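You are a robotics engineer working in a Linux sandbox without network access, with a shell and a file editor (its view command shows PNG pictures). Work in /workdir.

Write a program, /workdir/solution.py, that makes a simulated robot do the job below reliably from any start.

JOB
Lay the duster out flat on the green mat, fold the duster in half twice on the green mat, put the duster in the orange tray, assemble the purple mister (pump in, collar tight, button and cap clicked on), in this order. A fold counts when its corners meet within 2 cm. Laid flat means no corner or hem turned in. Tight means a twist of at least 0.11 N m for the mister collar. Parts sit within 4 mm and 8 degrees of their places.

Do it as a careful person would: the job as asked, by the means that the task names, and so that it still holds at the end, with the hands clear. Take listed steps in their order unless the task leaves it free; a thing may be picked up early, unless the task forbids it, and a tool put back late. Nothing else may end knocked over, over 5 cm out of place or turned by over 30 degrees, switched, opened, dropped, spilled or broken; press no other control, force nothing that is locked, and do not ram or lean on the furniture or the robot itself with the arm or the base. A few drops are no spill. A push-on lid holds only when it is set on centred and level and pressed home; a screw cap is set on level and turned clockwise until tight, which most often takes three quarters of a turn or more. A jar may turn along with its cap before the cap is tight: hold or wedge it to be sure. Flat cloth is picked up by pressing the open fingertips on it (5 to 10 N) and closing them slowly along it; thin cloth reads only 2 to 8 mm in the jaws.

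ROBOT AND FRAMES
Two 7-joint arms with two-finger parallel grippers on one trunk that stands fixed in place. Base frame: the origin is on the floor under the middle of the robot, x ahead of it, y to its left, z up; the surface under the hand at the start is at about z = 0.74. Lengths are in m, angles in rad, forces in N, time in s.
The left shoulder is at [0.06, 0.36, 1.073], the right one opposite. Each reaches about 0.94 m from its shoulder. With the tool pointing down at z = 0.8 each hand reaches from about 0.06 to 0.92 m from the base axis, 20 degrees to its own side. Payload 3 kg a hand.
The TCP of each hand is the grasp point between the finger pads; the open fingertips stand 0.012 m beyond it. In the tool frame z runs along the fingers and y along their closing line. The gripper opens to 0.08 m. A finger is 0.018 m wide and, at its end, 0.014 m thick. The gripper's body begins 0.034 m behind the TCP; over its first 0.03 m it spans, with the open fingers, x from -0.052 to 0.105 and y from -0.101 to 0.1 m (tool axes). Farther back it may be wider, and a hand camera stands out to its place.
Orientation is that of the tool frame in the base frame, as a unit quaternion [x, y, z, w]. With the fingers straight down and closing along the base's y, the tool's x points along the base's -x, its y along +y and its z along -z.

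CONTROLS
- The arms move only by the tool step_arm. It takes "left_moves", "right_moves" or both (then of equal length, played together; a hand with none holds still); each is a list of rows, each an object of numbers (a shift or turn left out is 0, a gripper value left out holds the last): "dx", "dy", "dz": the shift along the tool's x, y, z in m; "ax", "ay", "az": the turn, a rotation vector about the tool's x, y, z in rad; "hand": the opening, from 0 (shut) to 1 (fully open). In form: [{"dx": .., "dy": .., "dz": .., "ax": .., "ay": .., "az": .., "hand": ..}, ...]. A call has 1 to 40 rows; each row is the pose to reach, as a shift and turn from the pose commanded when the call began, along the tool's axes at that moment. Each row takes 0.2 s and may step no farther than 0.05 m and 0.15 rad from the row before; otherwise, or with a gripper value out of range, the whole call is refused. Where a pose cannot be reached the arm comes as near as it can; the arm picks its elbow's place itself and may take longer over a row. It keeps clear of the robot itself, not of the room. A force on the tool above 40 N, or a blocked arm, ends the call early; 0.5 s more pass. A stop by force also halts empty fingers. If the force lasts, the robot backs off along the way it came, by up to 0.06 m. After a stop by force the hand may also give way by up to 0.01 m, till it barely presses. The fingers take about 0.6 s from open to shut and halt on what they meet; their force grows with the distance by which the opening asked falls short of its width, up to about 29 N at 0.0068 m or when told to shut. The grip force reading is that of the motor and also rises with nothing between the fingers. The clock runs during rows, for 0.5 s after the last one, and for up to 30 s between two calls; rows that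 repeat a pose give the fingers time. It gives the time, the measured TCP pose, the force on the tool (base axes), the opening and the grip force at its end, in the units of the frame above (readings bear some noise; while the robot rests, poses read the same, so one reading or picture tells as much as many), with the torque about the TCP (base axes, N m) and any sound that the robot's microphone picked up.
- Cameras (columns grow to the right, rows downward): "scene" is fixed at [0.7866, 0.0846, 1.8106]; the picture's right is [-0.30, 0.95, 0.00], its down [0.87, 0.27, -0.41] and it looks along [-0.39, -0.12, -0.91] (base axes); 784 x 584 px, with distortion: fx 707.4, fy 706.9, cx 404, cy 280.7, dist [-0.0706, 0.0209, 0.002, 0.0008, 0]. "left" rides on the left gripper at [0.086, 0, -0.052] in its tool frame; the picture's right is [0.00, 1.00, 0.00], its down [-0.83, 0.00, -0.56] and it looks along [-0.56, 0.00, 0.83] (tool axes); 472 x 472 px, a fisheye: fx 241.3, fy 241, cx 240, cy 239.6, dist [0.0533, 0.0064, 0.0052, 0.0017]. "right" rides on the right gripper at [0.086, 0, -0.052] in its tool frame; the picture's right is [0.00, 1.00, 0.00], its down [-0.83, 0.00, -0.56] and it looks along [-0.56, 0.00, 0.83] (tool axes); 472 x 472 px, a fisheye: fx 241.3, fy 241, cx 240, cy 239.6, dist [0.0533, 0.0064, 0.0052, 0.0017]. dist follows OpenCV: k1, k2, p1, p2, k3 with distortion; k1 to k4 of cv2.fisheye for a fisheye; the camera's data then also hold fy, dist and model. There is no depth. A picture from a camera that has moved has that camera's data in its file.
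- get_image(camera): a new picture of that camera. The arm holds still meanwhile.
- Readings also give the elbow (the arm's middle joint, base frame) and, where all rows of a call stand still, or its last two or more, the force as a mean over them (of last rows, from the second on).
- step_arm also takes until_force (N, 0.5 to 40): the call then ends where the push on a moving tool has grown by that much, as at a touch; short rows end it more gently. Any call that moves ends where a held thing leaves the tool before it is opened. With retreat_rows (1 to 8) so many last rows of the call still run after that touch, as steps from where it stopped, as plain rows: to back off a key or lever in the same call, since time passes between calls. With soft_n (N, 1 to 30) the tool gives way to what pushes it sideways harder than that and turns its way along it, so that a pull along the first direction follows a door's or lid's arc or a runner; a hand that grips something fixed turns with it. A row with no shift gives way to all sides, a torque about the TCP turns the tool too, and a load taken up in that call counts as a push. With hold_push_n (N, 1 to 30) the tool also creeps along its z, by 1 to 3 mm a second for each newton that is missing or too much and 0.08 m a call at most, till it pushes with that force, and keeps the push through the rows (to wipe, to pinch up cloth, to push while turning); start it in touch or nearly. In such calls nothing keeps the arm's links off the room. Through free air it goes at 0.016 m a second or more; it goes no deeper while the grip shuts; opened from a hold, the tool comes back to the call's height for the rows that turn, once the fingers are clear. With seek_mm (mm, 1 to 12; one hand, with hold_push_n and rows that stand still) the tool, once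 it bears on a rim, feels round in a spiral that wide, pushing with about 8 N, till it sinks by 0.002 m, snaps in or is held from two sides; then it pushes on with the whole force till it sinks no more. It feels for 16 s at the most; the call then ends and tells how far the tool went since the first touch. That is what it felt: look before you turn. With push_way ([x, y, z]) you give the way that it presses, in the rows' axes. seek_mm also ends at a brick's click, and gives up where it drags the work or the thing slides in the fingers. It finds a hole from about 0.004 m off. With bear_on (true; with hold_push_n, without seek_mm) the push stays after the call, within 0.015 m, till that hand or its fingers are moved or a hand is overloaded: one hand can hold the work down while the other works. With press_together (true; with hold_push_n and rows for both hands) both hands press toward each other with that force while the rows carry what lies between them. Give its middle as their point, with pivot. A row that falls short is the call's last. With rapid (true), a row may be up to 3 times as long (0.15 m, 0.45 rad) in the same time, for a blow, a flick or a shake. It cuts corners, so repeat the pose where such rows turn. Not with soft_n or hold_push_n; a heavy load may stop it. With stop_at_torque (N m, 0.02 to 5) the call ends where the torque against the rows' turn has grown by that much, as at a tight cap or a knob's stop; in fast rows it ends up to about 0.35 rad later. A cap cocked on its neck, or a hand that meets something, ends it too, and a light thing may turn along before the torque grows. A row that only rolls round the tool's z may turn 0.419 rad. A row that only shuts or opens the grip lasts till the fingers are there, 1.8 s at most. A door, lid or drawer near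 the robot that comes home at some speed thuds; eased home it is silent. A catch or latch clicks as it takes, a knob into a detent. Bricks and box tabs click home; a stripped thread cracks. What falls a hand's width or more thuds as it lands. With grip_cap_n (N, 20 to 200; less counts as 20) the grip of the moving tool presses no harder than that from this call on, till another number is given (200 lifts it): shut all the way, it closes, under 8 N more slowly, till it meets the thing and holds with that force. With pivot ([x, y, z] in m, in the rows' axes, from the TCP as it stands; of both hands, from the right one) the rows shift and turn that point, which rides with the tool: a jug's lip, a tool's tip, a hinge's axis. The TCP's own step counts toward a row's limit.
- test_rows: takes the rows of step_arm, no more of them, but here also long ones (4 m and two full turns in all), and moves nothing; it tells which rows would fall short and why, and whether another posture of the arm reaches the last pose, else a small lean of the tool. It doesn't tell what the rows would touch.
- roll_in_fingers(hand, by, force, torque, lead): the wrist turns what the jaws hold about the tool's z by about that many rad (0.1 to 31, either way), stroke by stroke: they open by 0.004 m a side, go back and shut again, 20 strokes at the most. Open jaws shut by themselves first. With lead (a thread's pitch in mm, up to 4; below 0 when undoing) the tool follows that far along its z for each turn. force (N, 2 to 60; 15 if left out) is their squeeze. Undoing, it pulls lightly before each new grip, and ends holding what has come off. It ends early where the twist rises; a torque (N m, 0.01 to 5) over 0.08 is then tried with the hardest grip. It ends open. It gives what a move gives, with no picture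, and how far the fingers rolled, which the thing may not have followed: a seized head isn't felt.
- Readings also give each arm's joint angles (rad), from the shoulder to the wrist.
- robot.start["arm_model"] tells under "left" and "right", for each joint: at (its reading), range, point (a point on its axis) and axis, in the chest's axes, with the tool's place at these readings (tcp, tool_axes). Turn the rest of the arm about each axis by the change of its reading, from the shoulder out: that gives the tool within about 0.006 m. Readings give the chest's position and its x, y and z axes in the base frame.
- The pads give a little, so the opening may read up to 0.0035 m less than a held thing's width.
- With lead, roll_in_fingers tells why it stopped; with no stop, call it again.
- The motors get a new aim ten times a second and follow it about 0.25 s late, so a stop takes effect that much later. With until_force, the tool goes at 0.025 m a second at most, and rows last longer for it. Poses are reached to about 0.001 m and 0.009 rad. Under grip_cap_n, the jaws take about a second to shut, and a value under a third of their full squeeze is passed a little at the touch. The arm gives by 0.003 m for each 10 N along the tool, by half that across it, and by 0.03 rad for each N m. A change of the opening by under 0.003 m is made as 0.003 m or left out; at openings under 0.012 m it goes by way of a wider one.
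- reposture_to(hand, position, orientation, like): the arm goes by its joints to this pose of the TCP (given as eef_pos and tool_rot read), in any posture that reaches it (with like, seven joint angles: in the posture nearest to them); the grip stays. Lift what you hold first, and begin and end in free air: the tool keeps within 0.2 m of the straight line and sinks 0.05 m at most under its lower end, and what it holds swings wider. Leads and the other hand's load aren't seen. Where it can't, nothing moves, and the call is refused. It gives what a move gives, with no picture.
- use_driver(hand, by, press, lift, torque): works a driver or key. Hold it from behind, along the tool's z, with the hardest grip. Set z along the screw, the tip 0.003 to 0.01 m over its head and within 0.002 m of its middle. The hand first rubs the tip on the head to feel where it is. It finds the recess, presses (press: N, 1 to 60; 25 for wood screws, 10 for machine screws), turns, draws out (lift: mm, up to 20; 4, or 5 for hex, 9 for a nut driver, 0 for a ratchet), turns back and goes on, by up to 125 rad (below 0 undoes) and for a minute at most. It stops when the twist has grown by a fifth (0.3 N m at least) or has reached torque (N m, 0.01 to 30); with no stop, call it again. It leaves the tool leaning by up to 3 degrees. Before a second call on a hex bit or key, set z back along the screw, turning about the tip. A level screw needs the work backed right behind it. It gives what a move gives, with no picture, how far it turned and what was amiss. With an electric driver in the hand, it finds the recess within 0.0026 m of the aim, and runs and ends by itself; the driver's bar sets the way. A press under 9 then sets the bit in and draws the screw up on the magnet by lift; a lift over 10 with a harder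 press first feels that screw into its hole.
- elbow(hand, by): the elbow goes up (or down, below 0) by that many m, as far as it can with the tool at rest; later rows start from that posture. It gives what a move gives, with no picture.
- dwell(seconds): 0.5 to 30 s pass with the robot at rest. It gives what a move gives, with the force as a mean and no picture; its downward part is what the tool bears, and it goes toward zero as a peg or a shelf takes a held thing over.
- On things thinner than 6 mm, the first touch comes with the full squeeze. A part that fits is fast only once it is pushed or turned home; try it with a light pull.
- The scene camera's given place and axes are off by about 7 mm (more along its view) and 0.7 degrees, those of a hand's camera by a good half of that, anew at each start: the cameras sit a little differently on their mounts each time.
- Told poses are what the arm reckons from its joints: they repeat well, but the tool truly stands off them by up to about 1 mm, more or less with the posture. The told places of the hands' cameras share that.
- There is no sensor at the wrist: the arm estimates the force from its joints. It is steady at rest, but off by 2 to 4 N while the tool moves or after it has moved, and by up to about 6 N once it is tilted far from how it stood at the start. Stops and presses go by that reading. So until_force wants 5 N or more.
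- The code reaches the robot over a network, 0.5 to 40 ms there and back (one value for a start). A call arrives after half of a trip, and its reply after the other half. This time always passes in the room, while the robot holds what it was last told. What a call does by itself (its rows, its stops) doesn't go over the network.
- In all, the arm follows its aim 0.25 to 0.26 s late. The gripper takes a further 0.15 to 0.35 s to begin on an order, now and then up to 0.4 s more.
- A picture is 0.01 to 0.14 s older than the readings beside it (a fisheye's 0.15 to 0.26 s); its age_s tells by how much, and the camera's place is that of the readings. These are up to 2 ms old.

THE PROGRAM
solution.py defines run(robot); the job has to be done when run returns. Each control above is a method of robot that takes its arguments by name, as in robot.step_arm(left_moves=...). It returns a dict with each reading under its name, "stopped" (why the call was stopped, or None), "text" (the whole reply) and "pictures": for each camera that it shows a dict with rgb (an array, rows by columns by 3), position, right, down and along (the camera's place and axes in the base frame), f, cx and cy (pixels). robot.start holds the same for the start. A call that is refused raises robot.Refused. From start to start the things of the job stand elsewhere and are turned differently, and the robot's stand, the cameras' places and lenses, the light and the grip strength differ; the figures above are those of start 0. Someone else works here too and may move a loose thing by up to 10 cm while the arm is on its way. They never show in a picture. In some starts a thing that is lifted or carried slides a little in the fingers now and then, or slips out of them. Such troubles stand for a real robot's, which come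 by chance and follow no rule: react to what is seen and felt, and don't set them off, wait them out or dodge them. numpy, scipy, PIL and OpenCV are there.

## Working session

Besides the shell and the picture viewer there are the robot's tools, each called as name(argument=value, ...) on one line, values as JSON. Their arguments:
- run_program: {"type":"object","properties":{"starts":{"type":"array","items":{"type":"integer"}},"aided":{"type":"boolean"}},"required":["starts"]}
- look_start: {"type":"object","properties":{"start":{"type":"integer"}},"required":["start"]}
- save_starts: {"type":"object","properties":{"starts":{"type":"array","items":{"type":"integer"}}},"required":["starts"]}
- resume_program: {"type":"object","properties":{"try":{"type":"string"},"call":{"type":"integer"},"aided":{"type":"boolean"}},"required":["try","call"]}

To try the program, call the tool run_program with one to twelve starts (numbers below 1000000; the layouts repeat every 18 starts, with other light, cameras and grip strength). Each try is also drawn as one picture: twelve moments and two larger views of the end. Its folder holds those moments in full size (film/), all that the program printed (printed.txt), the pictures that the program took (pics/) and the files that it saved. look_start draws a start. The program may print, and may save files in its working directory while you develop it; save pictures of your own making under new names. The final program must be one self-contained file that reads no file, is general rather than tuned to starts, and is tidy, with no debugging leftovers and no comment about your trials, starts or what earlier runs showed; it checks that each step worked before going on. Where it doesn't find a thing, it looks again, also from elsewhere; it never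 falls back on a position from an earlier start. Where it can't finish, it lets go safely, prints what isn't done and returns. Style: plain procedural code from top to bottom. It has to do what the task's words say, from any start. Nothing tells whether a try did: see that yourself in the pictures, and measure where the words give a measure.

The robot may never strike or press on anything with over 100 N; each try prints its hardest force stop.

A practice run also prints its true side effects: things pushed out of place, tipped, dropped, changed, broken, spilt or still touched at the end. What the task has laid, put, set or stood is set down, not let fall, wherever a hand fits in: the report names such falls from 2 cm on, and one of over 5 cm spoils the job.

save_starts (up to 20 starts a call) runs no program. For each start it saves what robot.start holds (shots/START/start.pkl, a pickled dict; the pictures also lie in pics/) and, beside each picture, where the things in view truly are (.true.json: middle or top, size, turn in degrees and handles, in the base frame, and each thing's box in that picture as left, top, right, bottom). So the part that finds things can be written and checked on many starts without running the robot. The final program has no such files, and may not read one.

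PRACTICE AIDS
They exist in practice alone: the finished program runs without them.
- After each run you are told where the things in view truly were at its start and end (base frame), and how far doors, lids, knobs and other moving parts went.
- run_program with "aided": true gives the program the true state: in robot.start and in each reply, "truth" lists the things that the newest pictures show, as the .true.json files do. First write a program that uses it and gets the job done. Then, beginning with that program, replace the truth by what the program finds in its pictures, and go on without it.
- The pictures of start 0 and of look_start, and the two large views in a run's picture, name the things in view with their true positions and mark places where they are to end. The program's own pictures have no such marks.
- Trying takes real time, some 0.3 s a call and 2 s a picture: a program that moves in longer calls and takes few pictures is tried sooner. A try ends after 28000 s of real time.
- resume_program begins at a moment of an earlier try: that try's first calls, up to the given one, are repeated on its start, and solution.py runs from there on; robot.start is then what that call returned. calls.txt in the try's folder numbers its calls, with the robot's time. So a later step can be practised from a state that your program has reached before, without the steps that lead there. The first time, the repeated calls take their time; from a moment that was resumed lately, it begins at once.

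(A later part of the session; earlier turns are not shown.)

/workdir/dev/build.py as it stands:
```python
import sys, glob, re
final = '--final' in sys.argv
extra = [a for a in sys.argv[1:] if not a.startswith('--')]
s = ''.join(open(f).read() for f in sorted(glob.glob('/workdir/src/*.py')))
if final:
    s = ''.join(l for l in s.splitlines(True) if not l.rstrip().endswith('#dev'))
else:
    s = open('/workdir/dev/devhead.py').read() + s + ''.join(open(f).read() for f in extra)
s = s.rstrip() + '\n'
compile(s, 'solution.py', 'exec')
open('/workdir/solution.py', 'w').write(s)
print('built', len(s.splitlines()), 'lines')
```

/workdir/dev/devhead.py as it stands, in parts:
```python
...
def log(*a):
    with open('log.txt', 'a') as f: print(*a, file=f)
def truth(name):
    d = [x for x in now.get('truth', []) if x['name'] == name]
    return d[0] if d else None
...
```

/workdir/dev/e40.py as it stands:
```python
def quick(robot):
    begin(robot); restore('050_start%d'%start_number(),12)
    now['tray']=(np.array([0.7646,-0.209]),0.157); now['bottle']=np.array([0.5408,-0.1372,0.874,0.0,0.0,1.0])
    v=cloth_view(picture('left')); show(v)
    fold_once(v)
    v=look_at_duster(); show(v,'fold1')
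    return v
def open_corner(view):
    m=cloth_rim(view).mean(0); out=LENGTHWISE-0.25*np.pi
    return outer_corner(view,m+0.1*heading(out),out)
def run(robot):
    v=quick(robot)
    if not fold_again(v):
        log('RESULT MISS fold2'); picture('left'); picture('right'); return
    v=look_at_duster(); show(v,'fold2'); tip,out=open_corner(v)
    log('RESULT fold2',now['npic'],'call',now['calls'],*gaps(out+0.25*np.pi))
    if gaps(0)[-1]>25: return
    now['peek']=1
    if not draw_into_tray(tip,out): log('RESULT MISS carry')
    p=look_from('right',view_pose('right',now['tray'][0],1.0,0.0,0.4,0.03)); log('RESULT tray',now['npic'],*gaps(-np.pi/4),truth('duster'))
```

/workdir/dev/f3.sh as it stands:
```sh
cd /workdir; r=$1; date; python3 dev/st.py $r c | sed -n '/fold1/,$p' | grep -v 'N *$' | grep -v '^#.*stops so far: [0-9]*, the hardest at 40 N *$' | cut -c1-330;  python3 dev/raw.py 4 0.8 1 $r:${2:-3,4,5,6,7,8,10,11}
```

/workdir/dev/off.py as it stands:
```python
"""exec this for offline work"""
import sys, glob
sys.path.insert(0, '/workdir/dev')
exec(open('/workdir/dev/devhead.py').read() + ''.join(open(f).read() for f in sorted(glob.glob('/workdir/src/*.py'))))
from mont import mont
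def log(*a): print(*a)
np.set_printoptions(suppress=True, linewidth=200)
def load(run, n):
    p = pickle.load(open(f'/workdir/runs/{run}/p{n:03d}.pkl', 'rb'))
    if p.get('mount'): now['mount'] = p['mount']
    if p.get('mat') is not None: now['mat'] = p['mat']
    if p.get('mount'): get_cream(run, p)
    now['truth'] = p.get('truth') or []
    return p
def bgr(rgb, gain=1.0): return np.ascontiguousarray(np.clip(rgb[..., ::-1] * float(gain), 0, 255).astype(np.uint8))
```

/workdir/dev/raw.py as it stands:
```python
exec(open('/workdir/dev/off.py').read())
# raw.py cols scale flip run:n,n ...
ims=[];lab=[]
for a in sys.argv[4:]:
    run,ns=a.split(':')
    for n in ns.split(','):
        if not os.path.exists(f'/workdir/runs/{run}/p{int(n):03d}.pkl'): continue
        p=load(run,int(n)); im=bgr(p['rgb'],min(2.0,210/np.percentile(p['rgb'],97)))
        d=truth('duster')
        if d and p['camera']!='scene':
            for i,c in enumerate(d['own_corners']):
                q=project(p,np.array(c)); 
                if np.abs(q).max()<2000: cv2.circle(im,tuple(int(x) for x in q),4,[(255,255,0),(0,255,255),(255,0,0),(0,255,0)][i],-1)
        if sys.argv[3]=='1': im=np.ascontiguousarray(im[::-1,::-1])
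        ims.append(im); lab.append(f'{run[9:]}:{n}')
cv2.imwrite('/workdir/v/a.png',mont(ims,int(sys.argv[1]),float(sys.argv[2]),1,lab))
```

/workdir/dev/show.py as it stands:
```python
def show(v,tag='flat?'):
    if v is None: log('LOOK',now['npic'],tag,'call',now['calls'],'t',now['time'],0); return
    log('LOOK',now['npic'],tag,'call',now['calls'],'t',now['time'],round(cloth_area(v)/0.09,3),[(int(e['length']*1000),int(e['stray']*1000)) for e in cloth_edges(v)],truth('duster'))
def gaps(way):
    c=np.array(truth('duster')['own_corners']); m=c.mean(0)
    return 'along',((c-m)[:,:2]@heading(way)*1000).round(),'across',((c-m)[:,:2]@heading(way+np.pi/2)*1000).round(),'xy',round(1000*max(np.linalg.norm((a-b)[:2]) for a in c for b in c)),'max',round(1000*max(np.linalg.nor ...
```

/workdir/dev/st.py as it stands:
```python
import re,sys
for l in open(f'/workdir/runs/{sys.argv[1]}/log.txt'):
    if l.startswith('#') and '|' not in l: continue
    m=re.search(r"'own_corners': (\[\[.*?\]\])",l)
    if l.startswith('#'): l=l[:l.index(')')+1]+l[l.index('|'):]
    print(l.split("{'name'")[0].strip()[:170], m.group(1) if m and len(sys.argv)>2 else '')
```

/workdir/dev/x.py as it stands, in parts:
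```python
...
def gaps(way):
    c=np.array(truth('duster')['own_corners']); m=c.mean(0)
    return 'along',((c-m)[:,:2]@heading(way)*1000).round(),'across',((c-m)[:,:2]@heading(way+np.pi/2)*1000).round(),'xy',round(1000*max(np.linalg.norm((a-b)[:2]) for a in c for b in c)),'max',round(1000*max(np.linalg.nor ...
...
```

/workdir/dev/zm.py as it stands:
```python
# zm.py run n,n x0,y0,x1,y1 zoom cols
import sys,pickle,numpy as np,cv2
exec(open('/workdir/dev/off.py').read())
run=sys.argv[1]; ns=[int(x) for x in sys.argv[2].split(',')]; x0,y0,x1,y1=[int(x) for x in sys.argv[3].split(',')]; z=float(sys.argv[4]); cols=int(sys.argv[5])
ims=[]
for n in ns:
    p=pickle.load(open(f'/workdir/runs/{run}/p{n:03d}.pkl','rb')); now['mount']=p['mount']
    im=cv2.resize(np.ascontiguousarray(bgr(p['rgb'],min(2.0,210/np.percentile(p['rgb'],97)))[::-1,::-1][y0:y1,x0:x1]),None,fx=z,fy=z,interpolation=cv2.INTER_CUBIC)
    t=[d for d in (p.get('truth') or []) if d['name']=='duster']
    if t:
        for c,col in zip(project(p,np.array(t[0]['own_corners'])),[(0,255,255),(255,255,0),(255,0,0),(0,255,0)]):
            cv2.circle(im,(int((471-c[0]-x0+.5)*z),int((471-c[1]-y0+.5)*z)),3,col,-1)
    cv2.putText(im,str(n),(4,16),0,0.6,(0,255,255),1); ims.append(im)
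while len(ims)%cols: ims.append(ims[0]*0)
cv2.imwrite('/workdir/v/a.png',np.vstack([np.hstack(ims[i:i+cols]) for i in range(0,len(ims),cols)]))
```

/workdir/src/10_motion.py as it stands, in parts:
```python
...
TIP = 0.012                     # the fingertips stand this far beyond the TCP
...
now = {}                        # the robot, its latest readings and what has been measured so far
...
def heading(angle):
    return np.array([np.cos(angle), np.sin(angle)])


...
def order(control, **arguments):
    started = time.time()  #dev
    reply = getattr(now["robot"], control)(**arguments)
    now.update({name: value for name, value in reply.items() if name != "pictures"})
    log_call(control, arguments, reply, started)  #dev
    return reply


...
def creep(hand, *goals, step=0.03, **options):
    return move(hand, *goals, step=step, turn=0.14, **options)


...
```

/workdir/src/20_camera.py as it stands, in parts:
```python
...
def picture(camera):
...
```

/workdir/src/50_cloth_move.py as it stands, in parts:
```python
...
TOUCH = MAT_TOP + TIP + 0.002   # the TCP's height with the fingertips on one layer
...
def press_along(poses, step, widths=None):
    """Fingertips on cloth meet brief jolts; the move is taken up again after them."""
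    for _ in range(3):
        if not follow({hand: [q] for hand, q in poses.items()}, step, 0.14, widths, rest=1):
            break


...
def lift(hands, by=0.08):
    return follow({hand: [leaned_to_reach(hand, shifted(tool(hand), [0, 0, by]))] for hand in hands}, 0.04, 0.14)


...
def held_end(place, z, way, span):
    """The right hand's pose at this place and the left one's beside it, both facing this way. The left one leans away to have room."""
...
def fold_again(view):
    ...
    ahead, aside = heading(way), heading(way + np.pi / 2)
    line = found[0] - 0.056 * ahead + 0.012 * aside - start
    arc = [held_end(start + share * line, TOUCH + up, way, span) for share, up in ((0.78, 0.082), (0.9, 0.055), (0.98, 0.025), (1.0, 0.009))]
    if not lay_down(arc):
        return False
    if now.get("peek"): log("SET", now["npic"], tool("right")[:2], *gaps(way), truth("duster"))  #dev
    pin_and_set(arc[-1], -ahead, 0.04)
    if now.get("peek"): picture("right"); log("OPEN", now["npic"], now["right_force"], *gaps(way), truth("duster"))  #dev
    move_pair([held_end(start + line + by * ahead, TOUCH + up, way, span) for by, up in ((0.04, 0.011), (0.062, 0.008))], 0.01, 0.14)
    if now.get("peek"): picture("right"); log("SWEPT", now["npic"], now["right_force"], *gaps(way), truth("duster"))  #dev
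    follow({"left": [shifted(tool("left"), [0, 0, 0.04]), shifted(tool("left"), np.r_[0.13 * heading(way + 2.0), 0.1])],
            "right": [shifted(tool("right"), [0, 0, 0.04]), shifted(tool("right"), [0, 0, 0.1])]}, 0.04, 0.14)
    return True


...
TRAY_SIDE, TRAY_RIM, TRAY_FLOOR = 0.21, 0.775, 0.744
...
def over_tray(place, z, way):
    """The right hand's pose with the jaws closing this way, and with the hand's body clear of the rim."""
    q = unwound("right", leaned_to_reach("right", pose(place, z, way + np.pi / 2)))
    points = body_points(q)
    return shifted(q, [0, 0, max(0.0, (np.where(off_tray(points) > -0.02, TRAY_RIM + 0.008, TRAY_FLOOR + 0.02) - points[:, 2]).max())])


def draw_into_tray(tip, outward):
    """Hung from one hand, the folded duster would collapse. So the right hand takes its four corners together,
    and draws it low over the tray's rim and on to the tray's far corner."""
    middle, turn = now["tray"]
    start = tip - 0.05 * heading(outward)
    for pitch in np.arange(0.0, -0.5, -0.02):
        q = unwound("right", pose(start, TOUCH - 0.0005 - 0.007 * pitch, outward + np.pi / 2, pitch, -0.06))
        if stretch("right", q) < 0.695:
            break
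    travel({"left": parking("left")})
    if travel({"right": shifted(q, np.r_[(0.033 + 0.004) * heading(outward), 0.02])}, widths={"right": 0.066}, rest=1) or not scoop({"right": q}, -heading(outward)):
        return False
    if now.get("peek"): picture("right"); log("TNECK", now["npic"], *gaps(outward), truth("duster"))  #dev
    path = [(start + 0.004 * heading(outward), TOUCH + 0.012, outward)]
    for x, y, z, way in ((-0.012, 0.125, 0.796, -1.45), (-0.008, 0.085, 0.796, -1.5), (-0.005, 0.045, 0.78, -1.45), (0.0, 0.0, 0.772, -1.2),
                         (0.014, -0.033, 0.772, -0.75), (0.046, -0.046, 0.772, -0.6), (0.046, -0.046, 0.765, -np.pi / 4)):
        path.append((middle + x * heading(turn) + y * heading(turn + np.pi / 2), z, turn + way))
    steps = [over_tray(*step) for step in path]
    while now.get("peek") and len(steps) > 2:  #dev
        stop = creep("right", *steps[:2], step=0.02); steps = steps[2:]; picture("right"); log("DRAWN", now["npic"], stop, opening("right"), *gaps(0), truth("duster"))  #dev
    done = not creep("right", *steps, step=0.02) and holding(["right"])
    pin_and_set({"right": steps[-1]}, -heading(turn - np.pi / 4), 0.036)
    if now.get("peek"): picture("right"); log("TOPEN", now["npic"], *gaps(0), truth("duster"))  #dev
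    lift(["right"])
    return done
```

View /workdir/v/a.png

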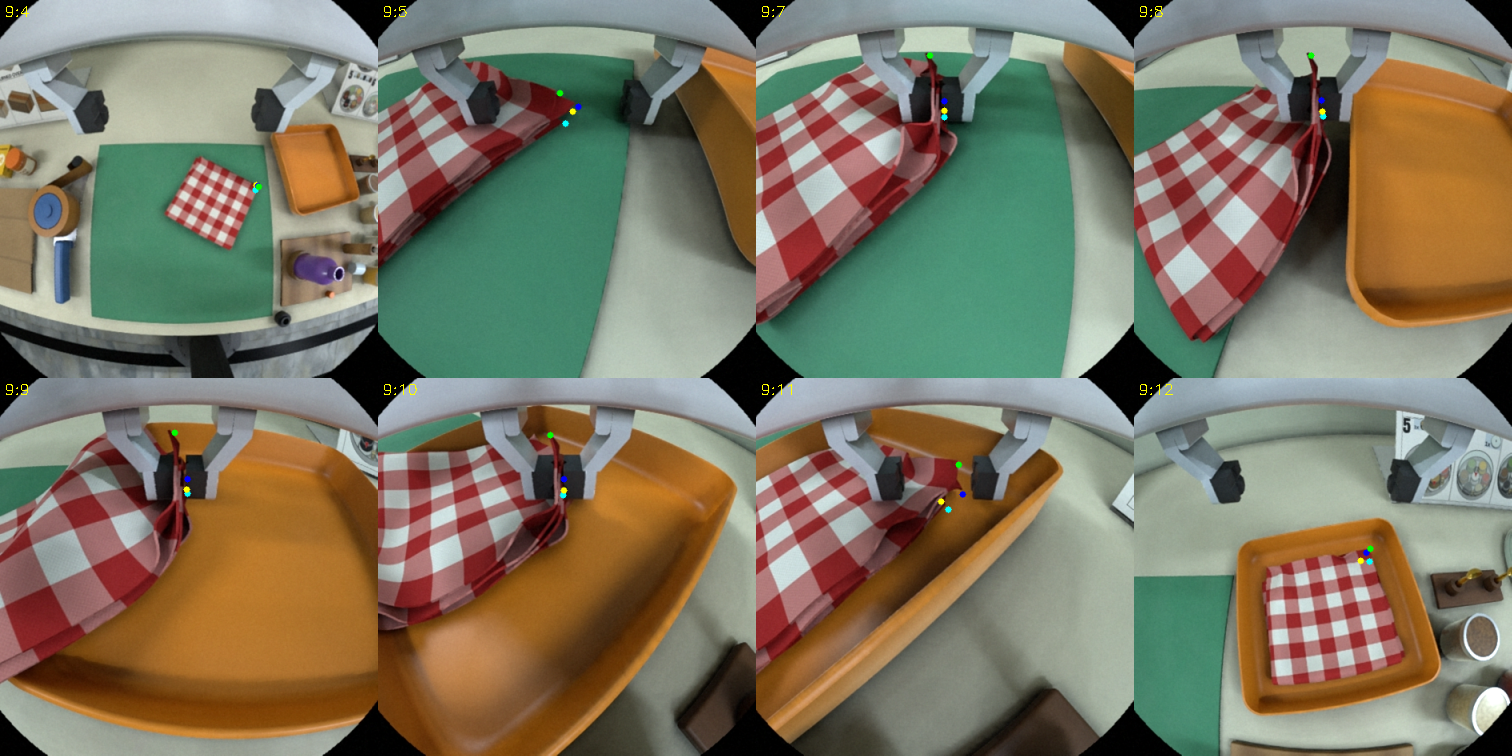

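```bash
cd /workdir; cp src/50_cloth_move.py dev/old50i.py; python3 dev/zm.py 086_start9 11,12,14 130,20,370,220 2.1 3; cp v/a.png v/b.png; python3 dev/zm.py 088_start9 5,11,7 90,20,330,220 2.1 3; python3 -c "
import cv2,numpy as np
cv2.imwrite('v/a.png',np.vstack([cv2.imread('v/b.png'),cv2.imread('v/a.png')]))"; grep -n "^#[45][0-9]" runs/088_start9/log.txt | sed 's/J\[[^]]*\]//g' | cut -c1-220 | sed -n '1,3p;7,20p'
```

```text
50:#40 t=303.2 (3s) reposture_to n0 {'hand': 'right', 'position': [0.4, -0.3018279390631795, 1.08], 'like': [0.17256854621443943, -0.6526212470591007, -0.0029988750640959926, 2.6584451983443715, -0.00201817810094623, 1.1
51:#41 t=303.9 (1s)  n1  R [0.4001, -0.3018, 1.0811] [-0.0, 0.0, 0.01] F[-0.4, 1.5, -1.7] w0.0402  
52:#42 t=305.0 (1s)  n2  L [0.8022, 0.1963, 0.9798] [-2.07, -0.5, 0.05] F[0.0, 0.8, 2.1] w0.0403  
59:#46 t=313.9 (3s) reposture_to n0 {'hand': 'left', 'position': [0.4, 0.5381720609368205, 1.08], 'like': [-0.46965796537904175, -0.5142028655420994, -0.011764628163094964, 2.5582656337643033, -0.006376407008096434, 1.09
60:#47 t=314.7 (1s)  n1  L [0.4002, 0.5383, 1.0801] [0.0, -0.0, -0.0] F[0.0, -0.2, 0.7] w0.08  
61:#48 t=317.5 (2s) reposture_to n0 {'hand': 'right', 'position': [0.7145634894799494, -0.04088411859309178, 0.98], 'like': [0.44055347986037335, 0.6450386122585593, -0.0006080534527741208, 1.3681250237091906, 0.06638342
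62:#49 t=318.9 (1s)  n4  R [0.7133, -0.0416, 0.7763] [0.29, 0.06, 0.02] F[0.8, 0.1, -1.4] w0.0661  
63:#50 t=320.4 (3s)  n5  R [0.7138, -0.0415, 0.7576] [0.29, 0.06, 0.02] F[0.5, 0.3, 0.9] w0.0659  
64:#51 t=321.4 (4s)  n2  R [0.7136, -0.0391, 0.7575] [0.29, 0.05, 0.02] F[-1.4, -3.6, 3.7] w0.0666  
65:#52 image right -> p005
67:#53 t=325.1 (19s)  n13  R [0.7066, -0.011, 0.758] [0.29, 0.06, 0.02] F[-0.2, -3.0, 6.1] w0.0131  
68:#54 image right -> p006
70:#55 t=330.7 (21s)  n1  R [0.7059, -0.0082, 0.7583] [0.3, 0.06, 0.02] F[-0.7, 0.6, 5.9] w0.0051  
72:#56 image right -> p007
74:#57 t=332.4 (7s)  n6  R [0.7323, -0.0888, 0.7915] [0.27, -0.0, 0.01] F[1.1, -0.2, -1.3] w0.0046  
75:#58 image right -> p008
77:#59 t=333.9 (7s)  n5  R [0.7531, -0.1651, 0.7812] [0.28, -0.01, -0.0] F[-0.6, 0.8, -1.3] w0.0046  
```

View /workdir/v/a.png

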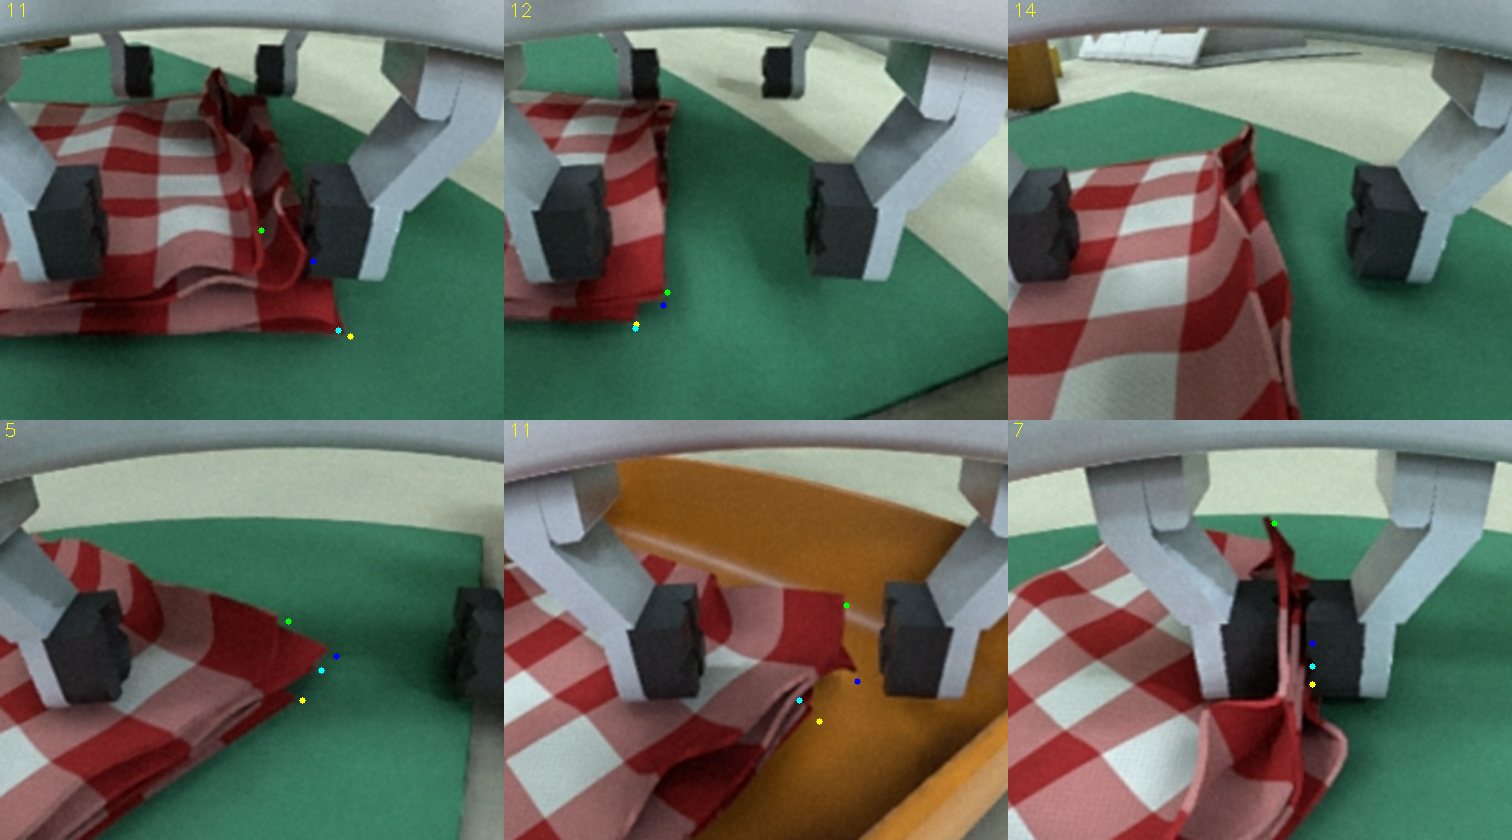

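```bash
cd /workdir; python3 - <<'E'
s=open('src/50_cloth_move.py').read()
s=s.replace("""((0.04, 0.011), (0.062, 0.008))], 0.01, 0.14)
""","""((0.04, 0.011), (0.062, 0.008), (0.068, 0.008))], 0.01, 0.14)
    press_along(held_end(start + line + 0.068 * ahead, TOUCH + 0.003, way, span), 0.005)
    log("IRON", now["left_force"], now["right_force"], truth("duster"))  #dev
    order("dwell", seconds=8.0)
""")
s=s.replace("(0.046, -0.046, 0.772, -0.6), (0.046, -0.046, 0.765, -np.pi / 4)","(0.044, -0.044, 0.772, -0.6), (0.044, -0.044, 0.765, -np.pi / 4)")
s=s.replace("""-heading(turn - np.pi / 4), 0.036)""","""-heading(turn - np.pi / 4), 0.03)""")
s=s.replace("""    lift(["right"])
    return done
""","""    lift(["right"], 0.04)
    if now.get("peek"): picture("right"); log("TFREE", now["npic"], *gaps(0), truth("duster"))  #dev
    spot = middle + 0.095 * heading(turn - np.pi / 4)
    creep("right", over_tray(spot, 0.8, turn - np.pi / 4), width=0.0, rest=3)
    creep("right", over_tray(spot, 0.77, turn - np.pi / 4))
    press_along({"right": over_tray(spot, TRAY_FLOOR + TIP + 0.004, turn - np.pi / 4)}, 0.005)
    if now.get("peek"): picture("right"); log("TPRESS", now["npic"], now["right_force"], *gaps(0), truth("duster"))  #dev
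    order("dwell", seconds=8.0)
    lift(["right"])
    return done
""")
open('src/50_cloth_move.py','w').write(s)
E
cat dev/show.py dev/mh.py dev/e40.py > dev/x.py; python3 dev/build.py dev/x.py
```

```text
built 1936 lines
```

resume_program(try="050_start9", call=153, aided=true)

```text
start 9: the program ran to its end; ended at 315 s after 46 calls; force stops 0; side effects: none; picture: runs/089_start9/film.png
truly, at the start (base frame, m): duster middle [0.632, 0.084, 0.76], its own corners [[0.596, 0.028, 0.744], [0.551, 0.072, 0.774], [0.686, 0.109, 0.744], [0.741, 0.04, 0.744]], 24% lying open; green mat top [0.625, 0.118, 0.743], turned 90.0 degrees; duster tray top [0.766, -0.209, 0.744], turned -81.0 degrees; mister pump middle [0.559, -0.285, 0.817], turned -90.0 degrees; mister collar middle [0.422, -0.099, 0.752], turned 136.0 degrees; spray button middle [0.459, -0.221, 0.756], turned 178.0 degrees; mister cap middle [0.508, -0.305, 0.762], turned -110.0 degrees; salt pot middle [0.555, -0.375, 0.767], turned 90.0 degrees; turmeric pot middle [0.475, -0.375, 0.767], turned 90.0 degrees; coriander pot middle [0.635, -0.375, 0.767], turned 90.0 degrees; pepper pot middle [0.555, -0.457, 0.767], turned 90.0 degrees; cardamom pot middle [0.475, -0.457, 0.767], turned 90.0 degrees; mister bottle middle [0.54, -0.138, 0.81], turned -90.0 degrees; chilli pot middle [0.635, -0.457, 0.767], turned 90.0 degrees; mister board middle [0.525, -0.2, 0.786], turned -90.0 degrees; cumin pot middle [0.715, -0.375, 0.767], turned 90.0 degrees
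truly, at the end (base frame, m): duster middle [0.677, 0.059, 0.748], its own corners [[0.712, -0.042, 0.744], [0.711, -0.041, 0.746], [0.701, -0.037, 0.749], [0.642, 0.104, 0.757]], 26% lying open; green mat top [0.625, 0.118, 0.743], turned 90.0 degrees; duster tray top [0.766, -0.209, 0.744], turned -81.0 degrees; mister pump middle [0.559, -0.285, 0.817], turned -90.0 degrees; mister collar middle [0.422, -0.099, 0.752], turned 136.0 degrees; spray button middle [0.459, -0.221, 0.756], turned 178.0 degrees; mister cap middle [0.508, -0.305, 0.762], turned -110.0 degrees; turmeric pot middle [0.475, -0.375, 0.767], turned 90.0 degrees; mister bottle middle [0.54, -0.138, 0.81], turned -90.0 degrees; salt pot middle [0.555, -0.375, 0.767], turned 90.0 degrees; cardamom pot middle [0.475, -0.457, 0.767], turned 90.0 degrees; mister board middle [0.525, -0.2, 0.786], turned -90.0 degrees; pepper pot middle [0.555, -0.457, 0.767], turned 90.0 degrees; blue tape gun middle [0.618, 0.384, 0.769], turned 0.0 degrees; coriander pot middle [0.635, -0.375, 0.767], turned 90.0 degrees; chilli pot middle [0.635, -0.457, 0.767], turned 90.0 degrees
truly, parts that move: brown carton right wall turns from 90 (shut) to 0 (open) degrees: 2 at the start, 2 to 2 on the way, 2 at the end; brown carton right top flap turns from 90 (shut) to 0 (open) degrees: -0 at the start, -0 to -0 on the way, -0 at the end; brown carton right bottom flap turns from 90 (shut) to 0 (open) degrees: -0 at the start, -0 to -0 on the way, -0 at the end; brown carton back wall turns from 90 (shut) to 0 (open) degrees: 178 at the start, 178 to 178 on the way, 178 at the end; brown carton back bottom flap turns from 90 (shut) to 0 (open) degrees: 0 at the start, 0 to 0 on the way, 0 at the end; brown carton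 back top flap turns from 90 (shut) to 0 (open) degrees: 0 at the start, 0 to 0 on the way, 0 at the end
```

```bash
cd /workdir; bash dev/f3.sh 089_start9 4,5,7,10,11,12,13,14 | grep -v "^CORNER\|^LAID\|^NECK\|^DRAWN"
```

```text
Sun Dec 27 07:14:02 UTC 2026
LOOK 2 fold1 call 22 t 264.7 0.513 [(305, 3), (148, 4), (306, 1), (151, 1)] [[0.712, -0.042, 0.744], [0.711, -0.042, 0.746], [0.452, 0.101, 0.748], [0.451, 0.101, 0.744]]
PINCH 0.0 [('right', 0.7578, 0.0085, 6.4), ('left', 0.7589, 0.009, 11.9)] 
IRON [-2.9, 2.4, 10.4] [-2.7, -1.2, 4.8] [[0.712, -0.042, 0.744], [0.711, -0.042, 0.745], [0.7, -0.036, 0.745], [0.643, 0.103, 0.756]]
LOOK 4 fold2 call 46 t 315.1 0.27 [(158, 4), (154, 4), (156, 2), (161, 2)] [[0.712, -0.042, 0.744], [0.711, -0.041, 0.746], [0.701, -0.037, 0.749], [0.642, 0.104, 0.757]]
RESULT fold2 4 call 46 along [ 36.  35.  24. -95.] across [-23. -23. -24.  71.] xy 162 max 162 
```

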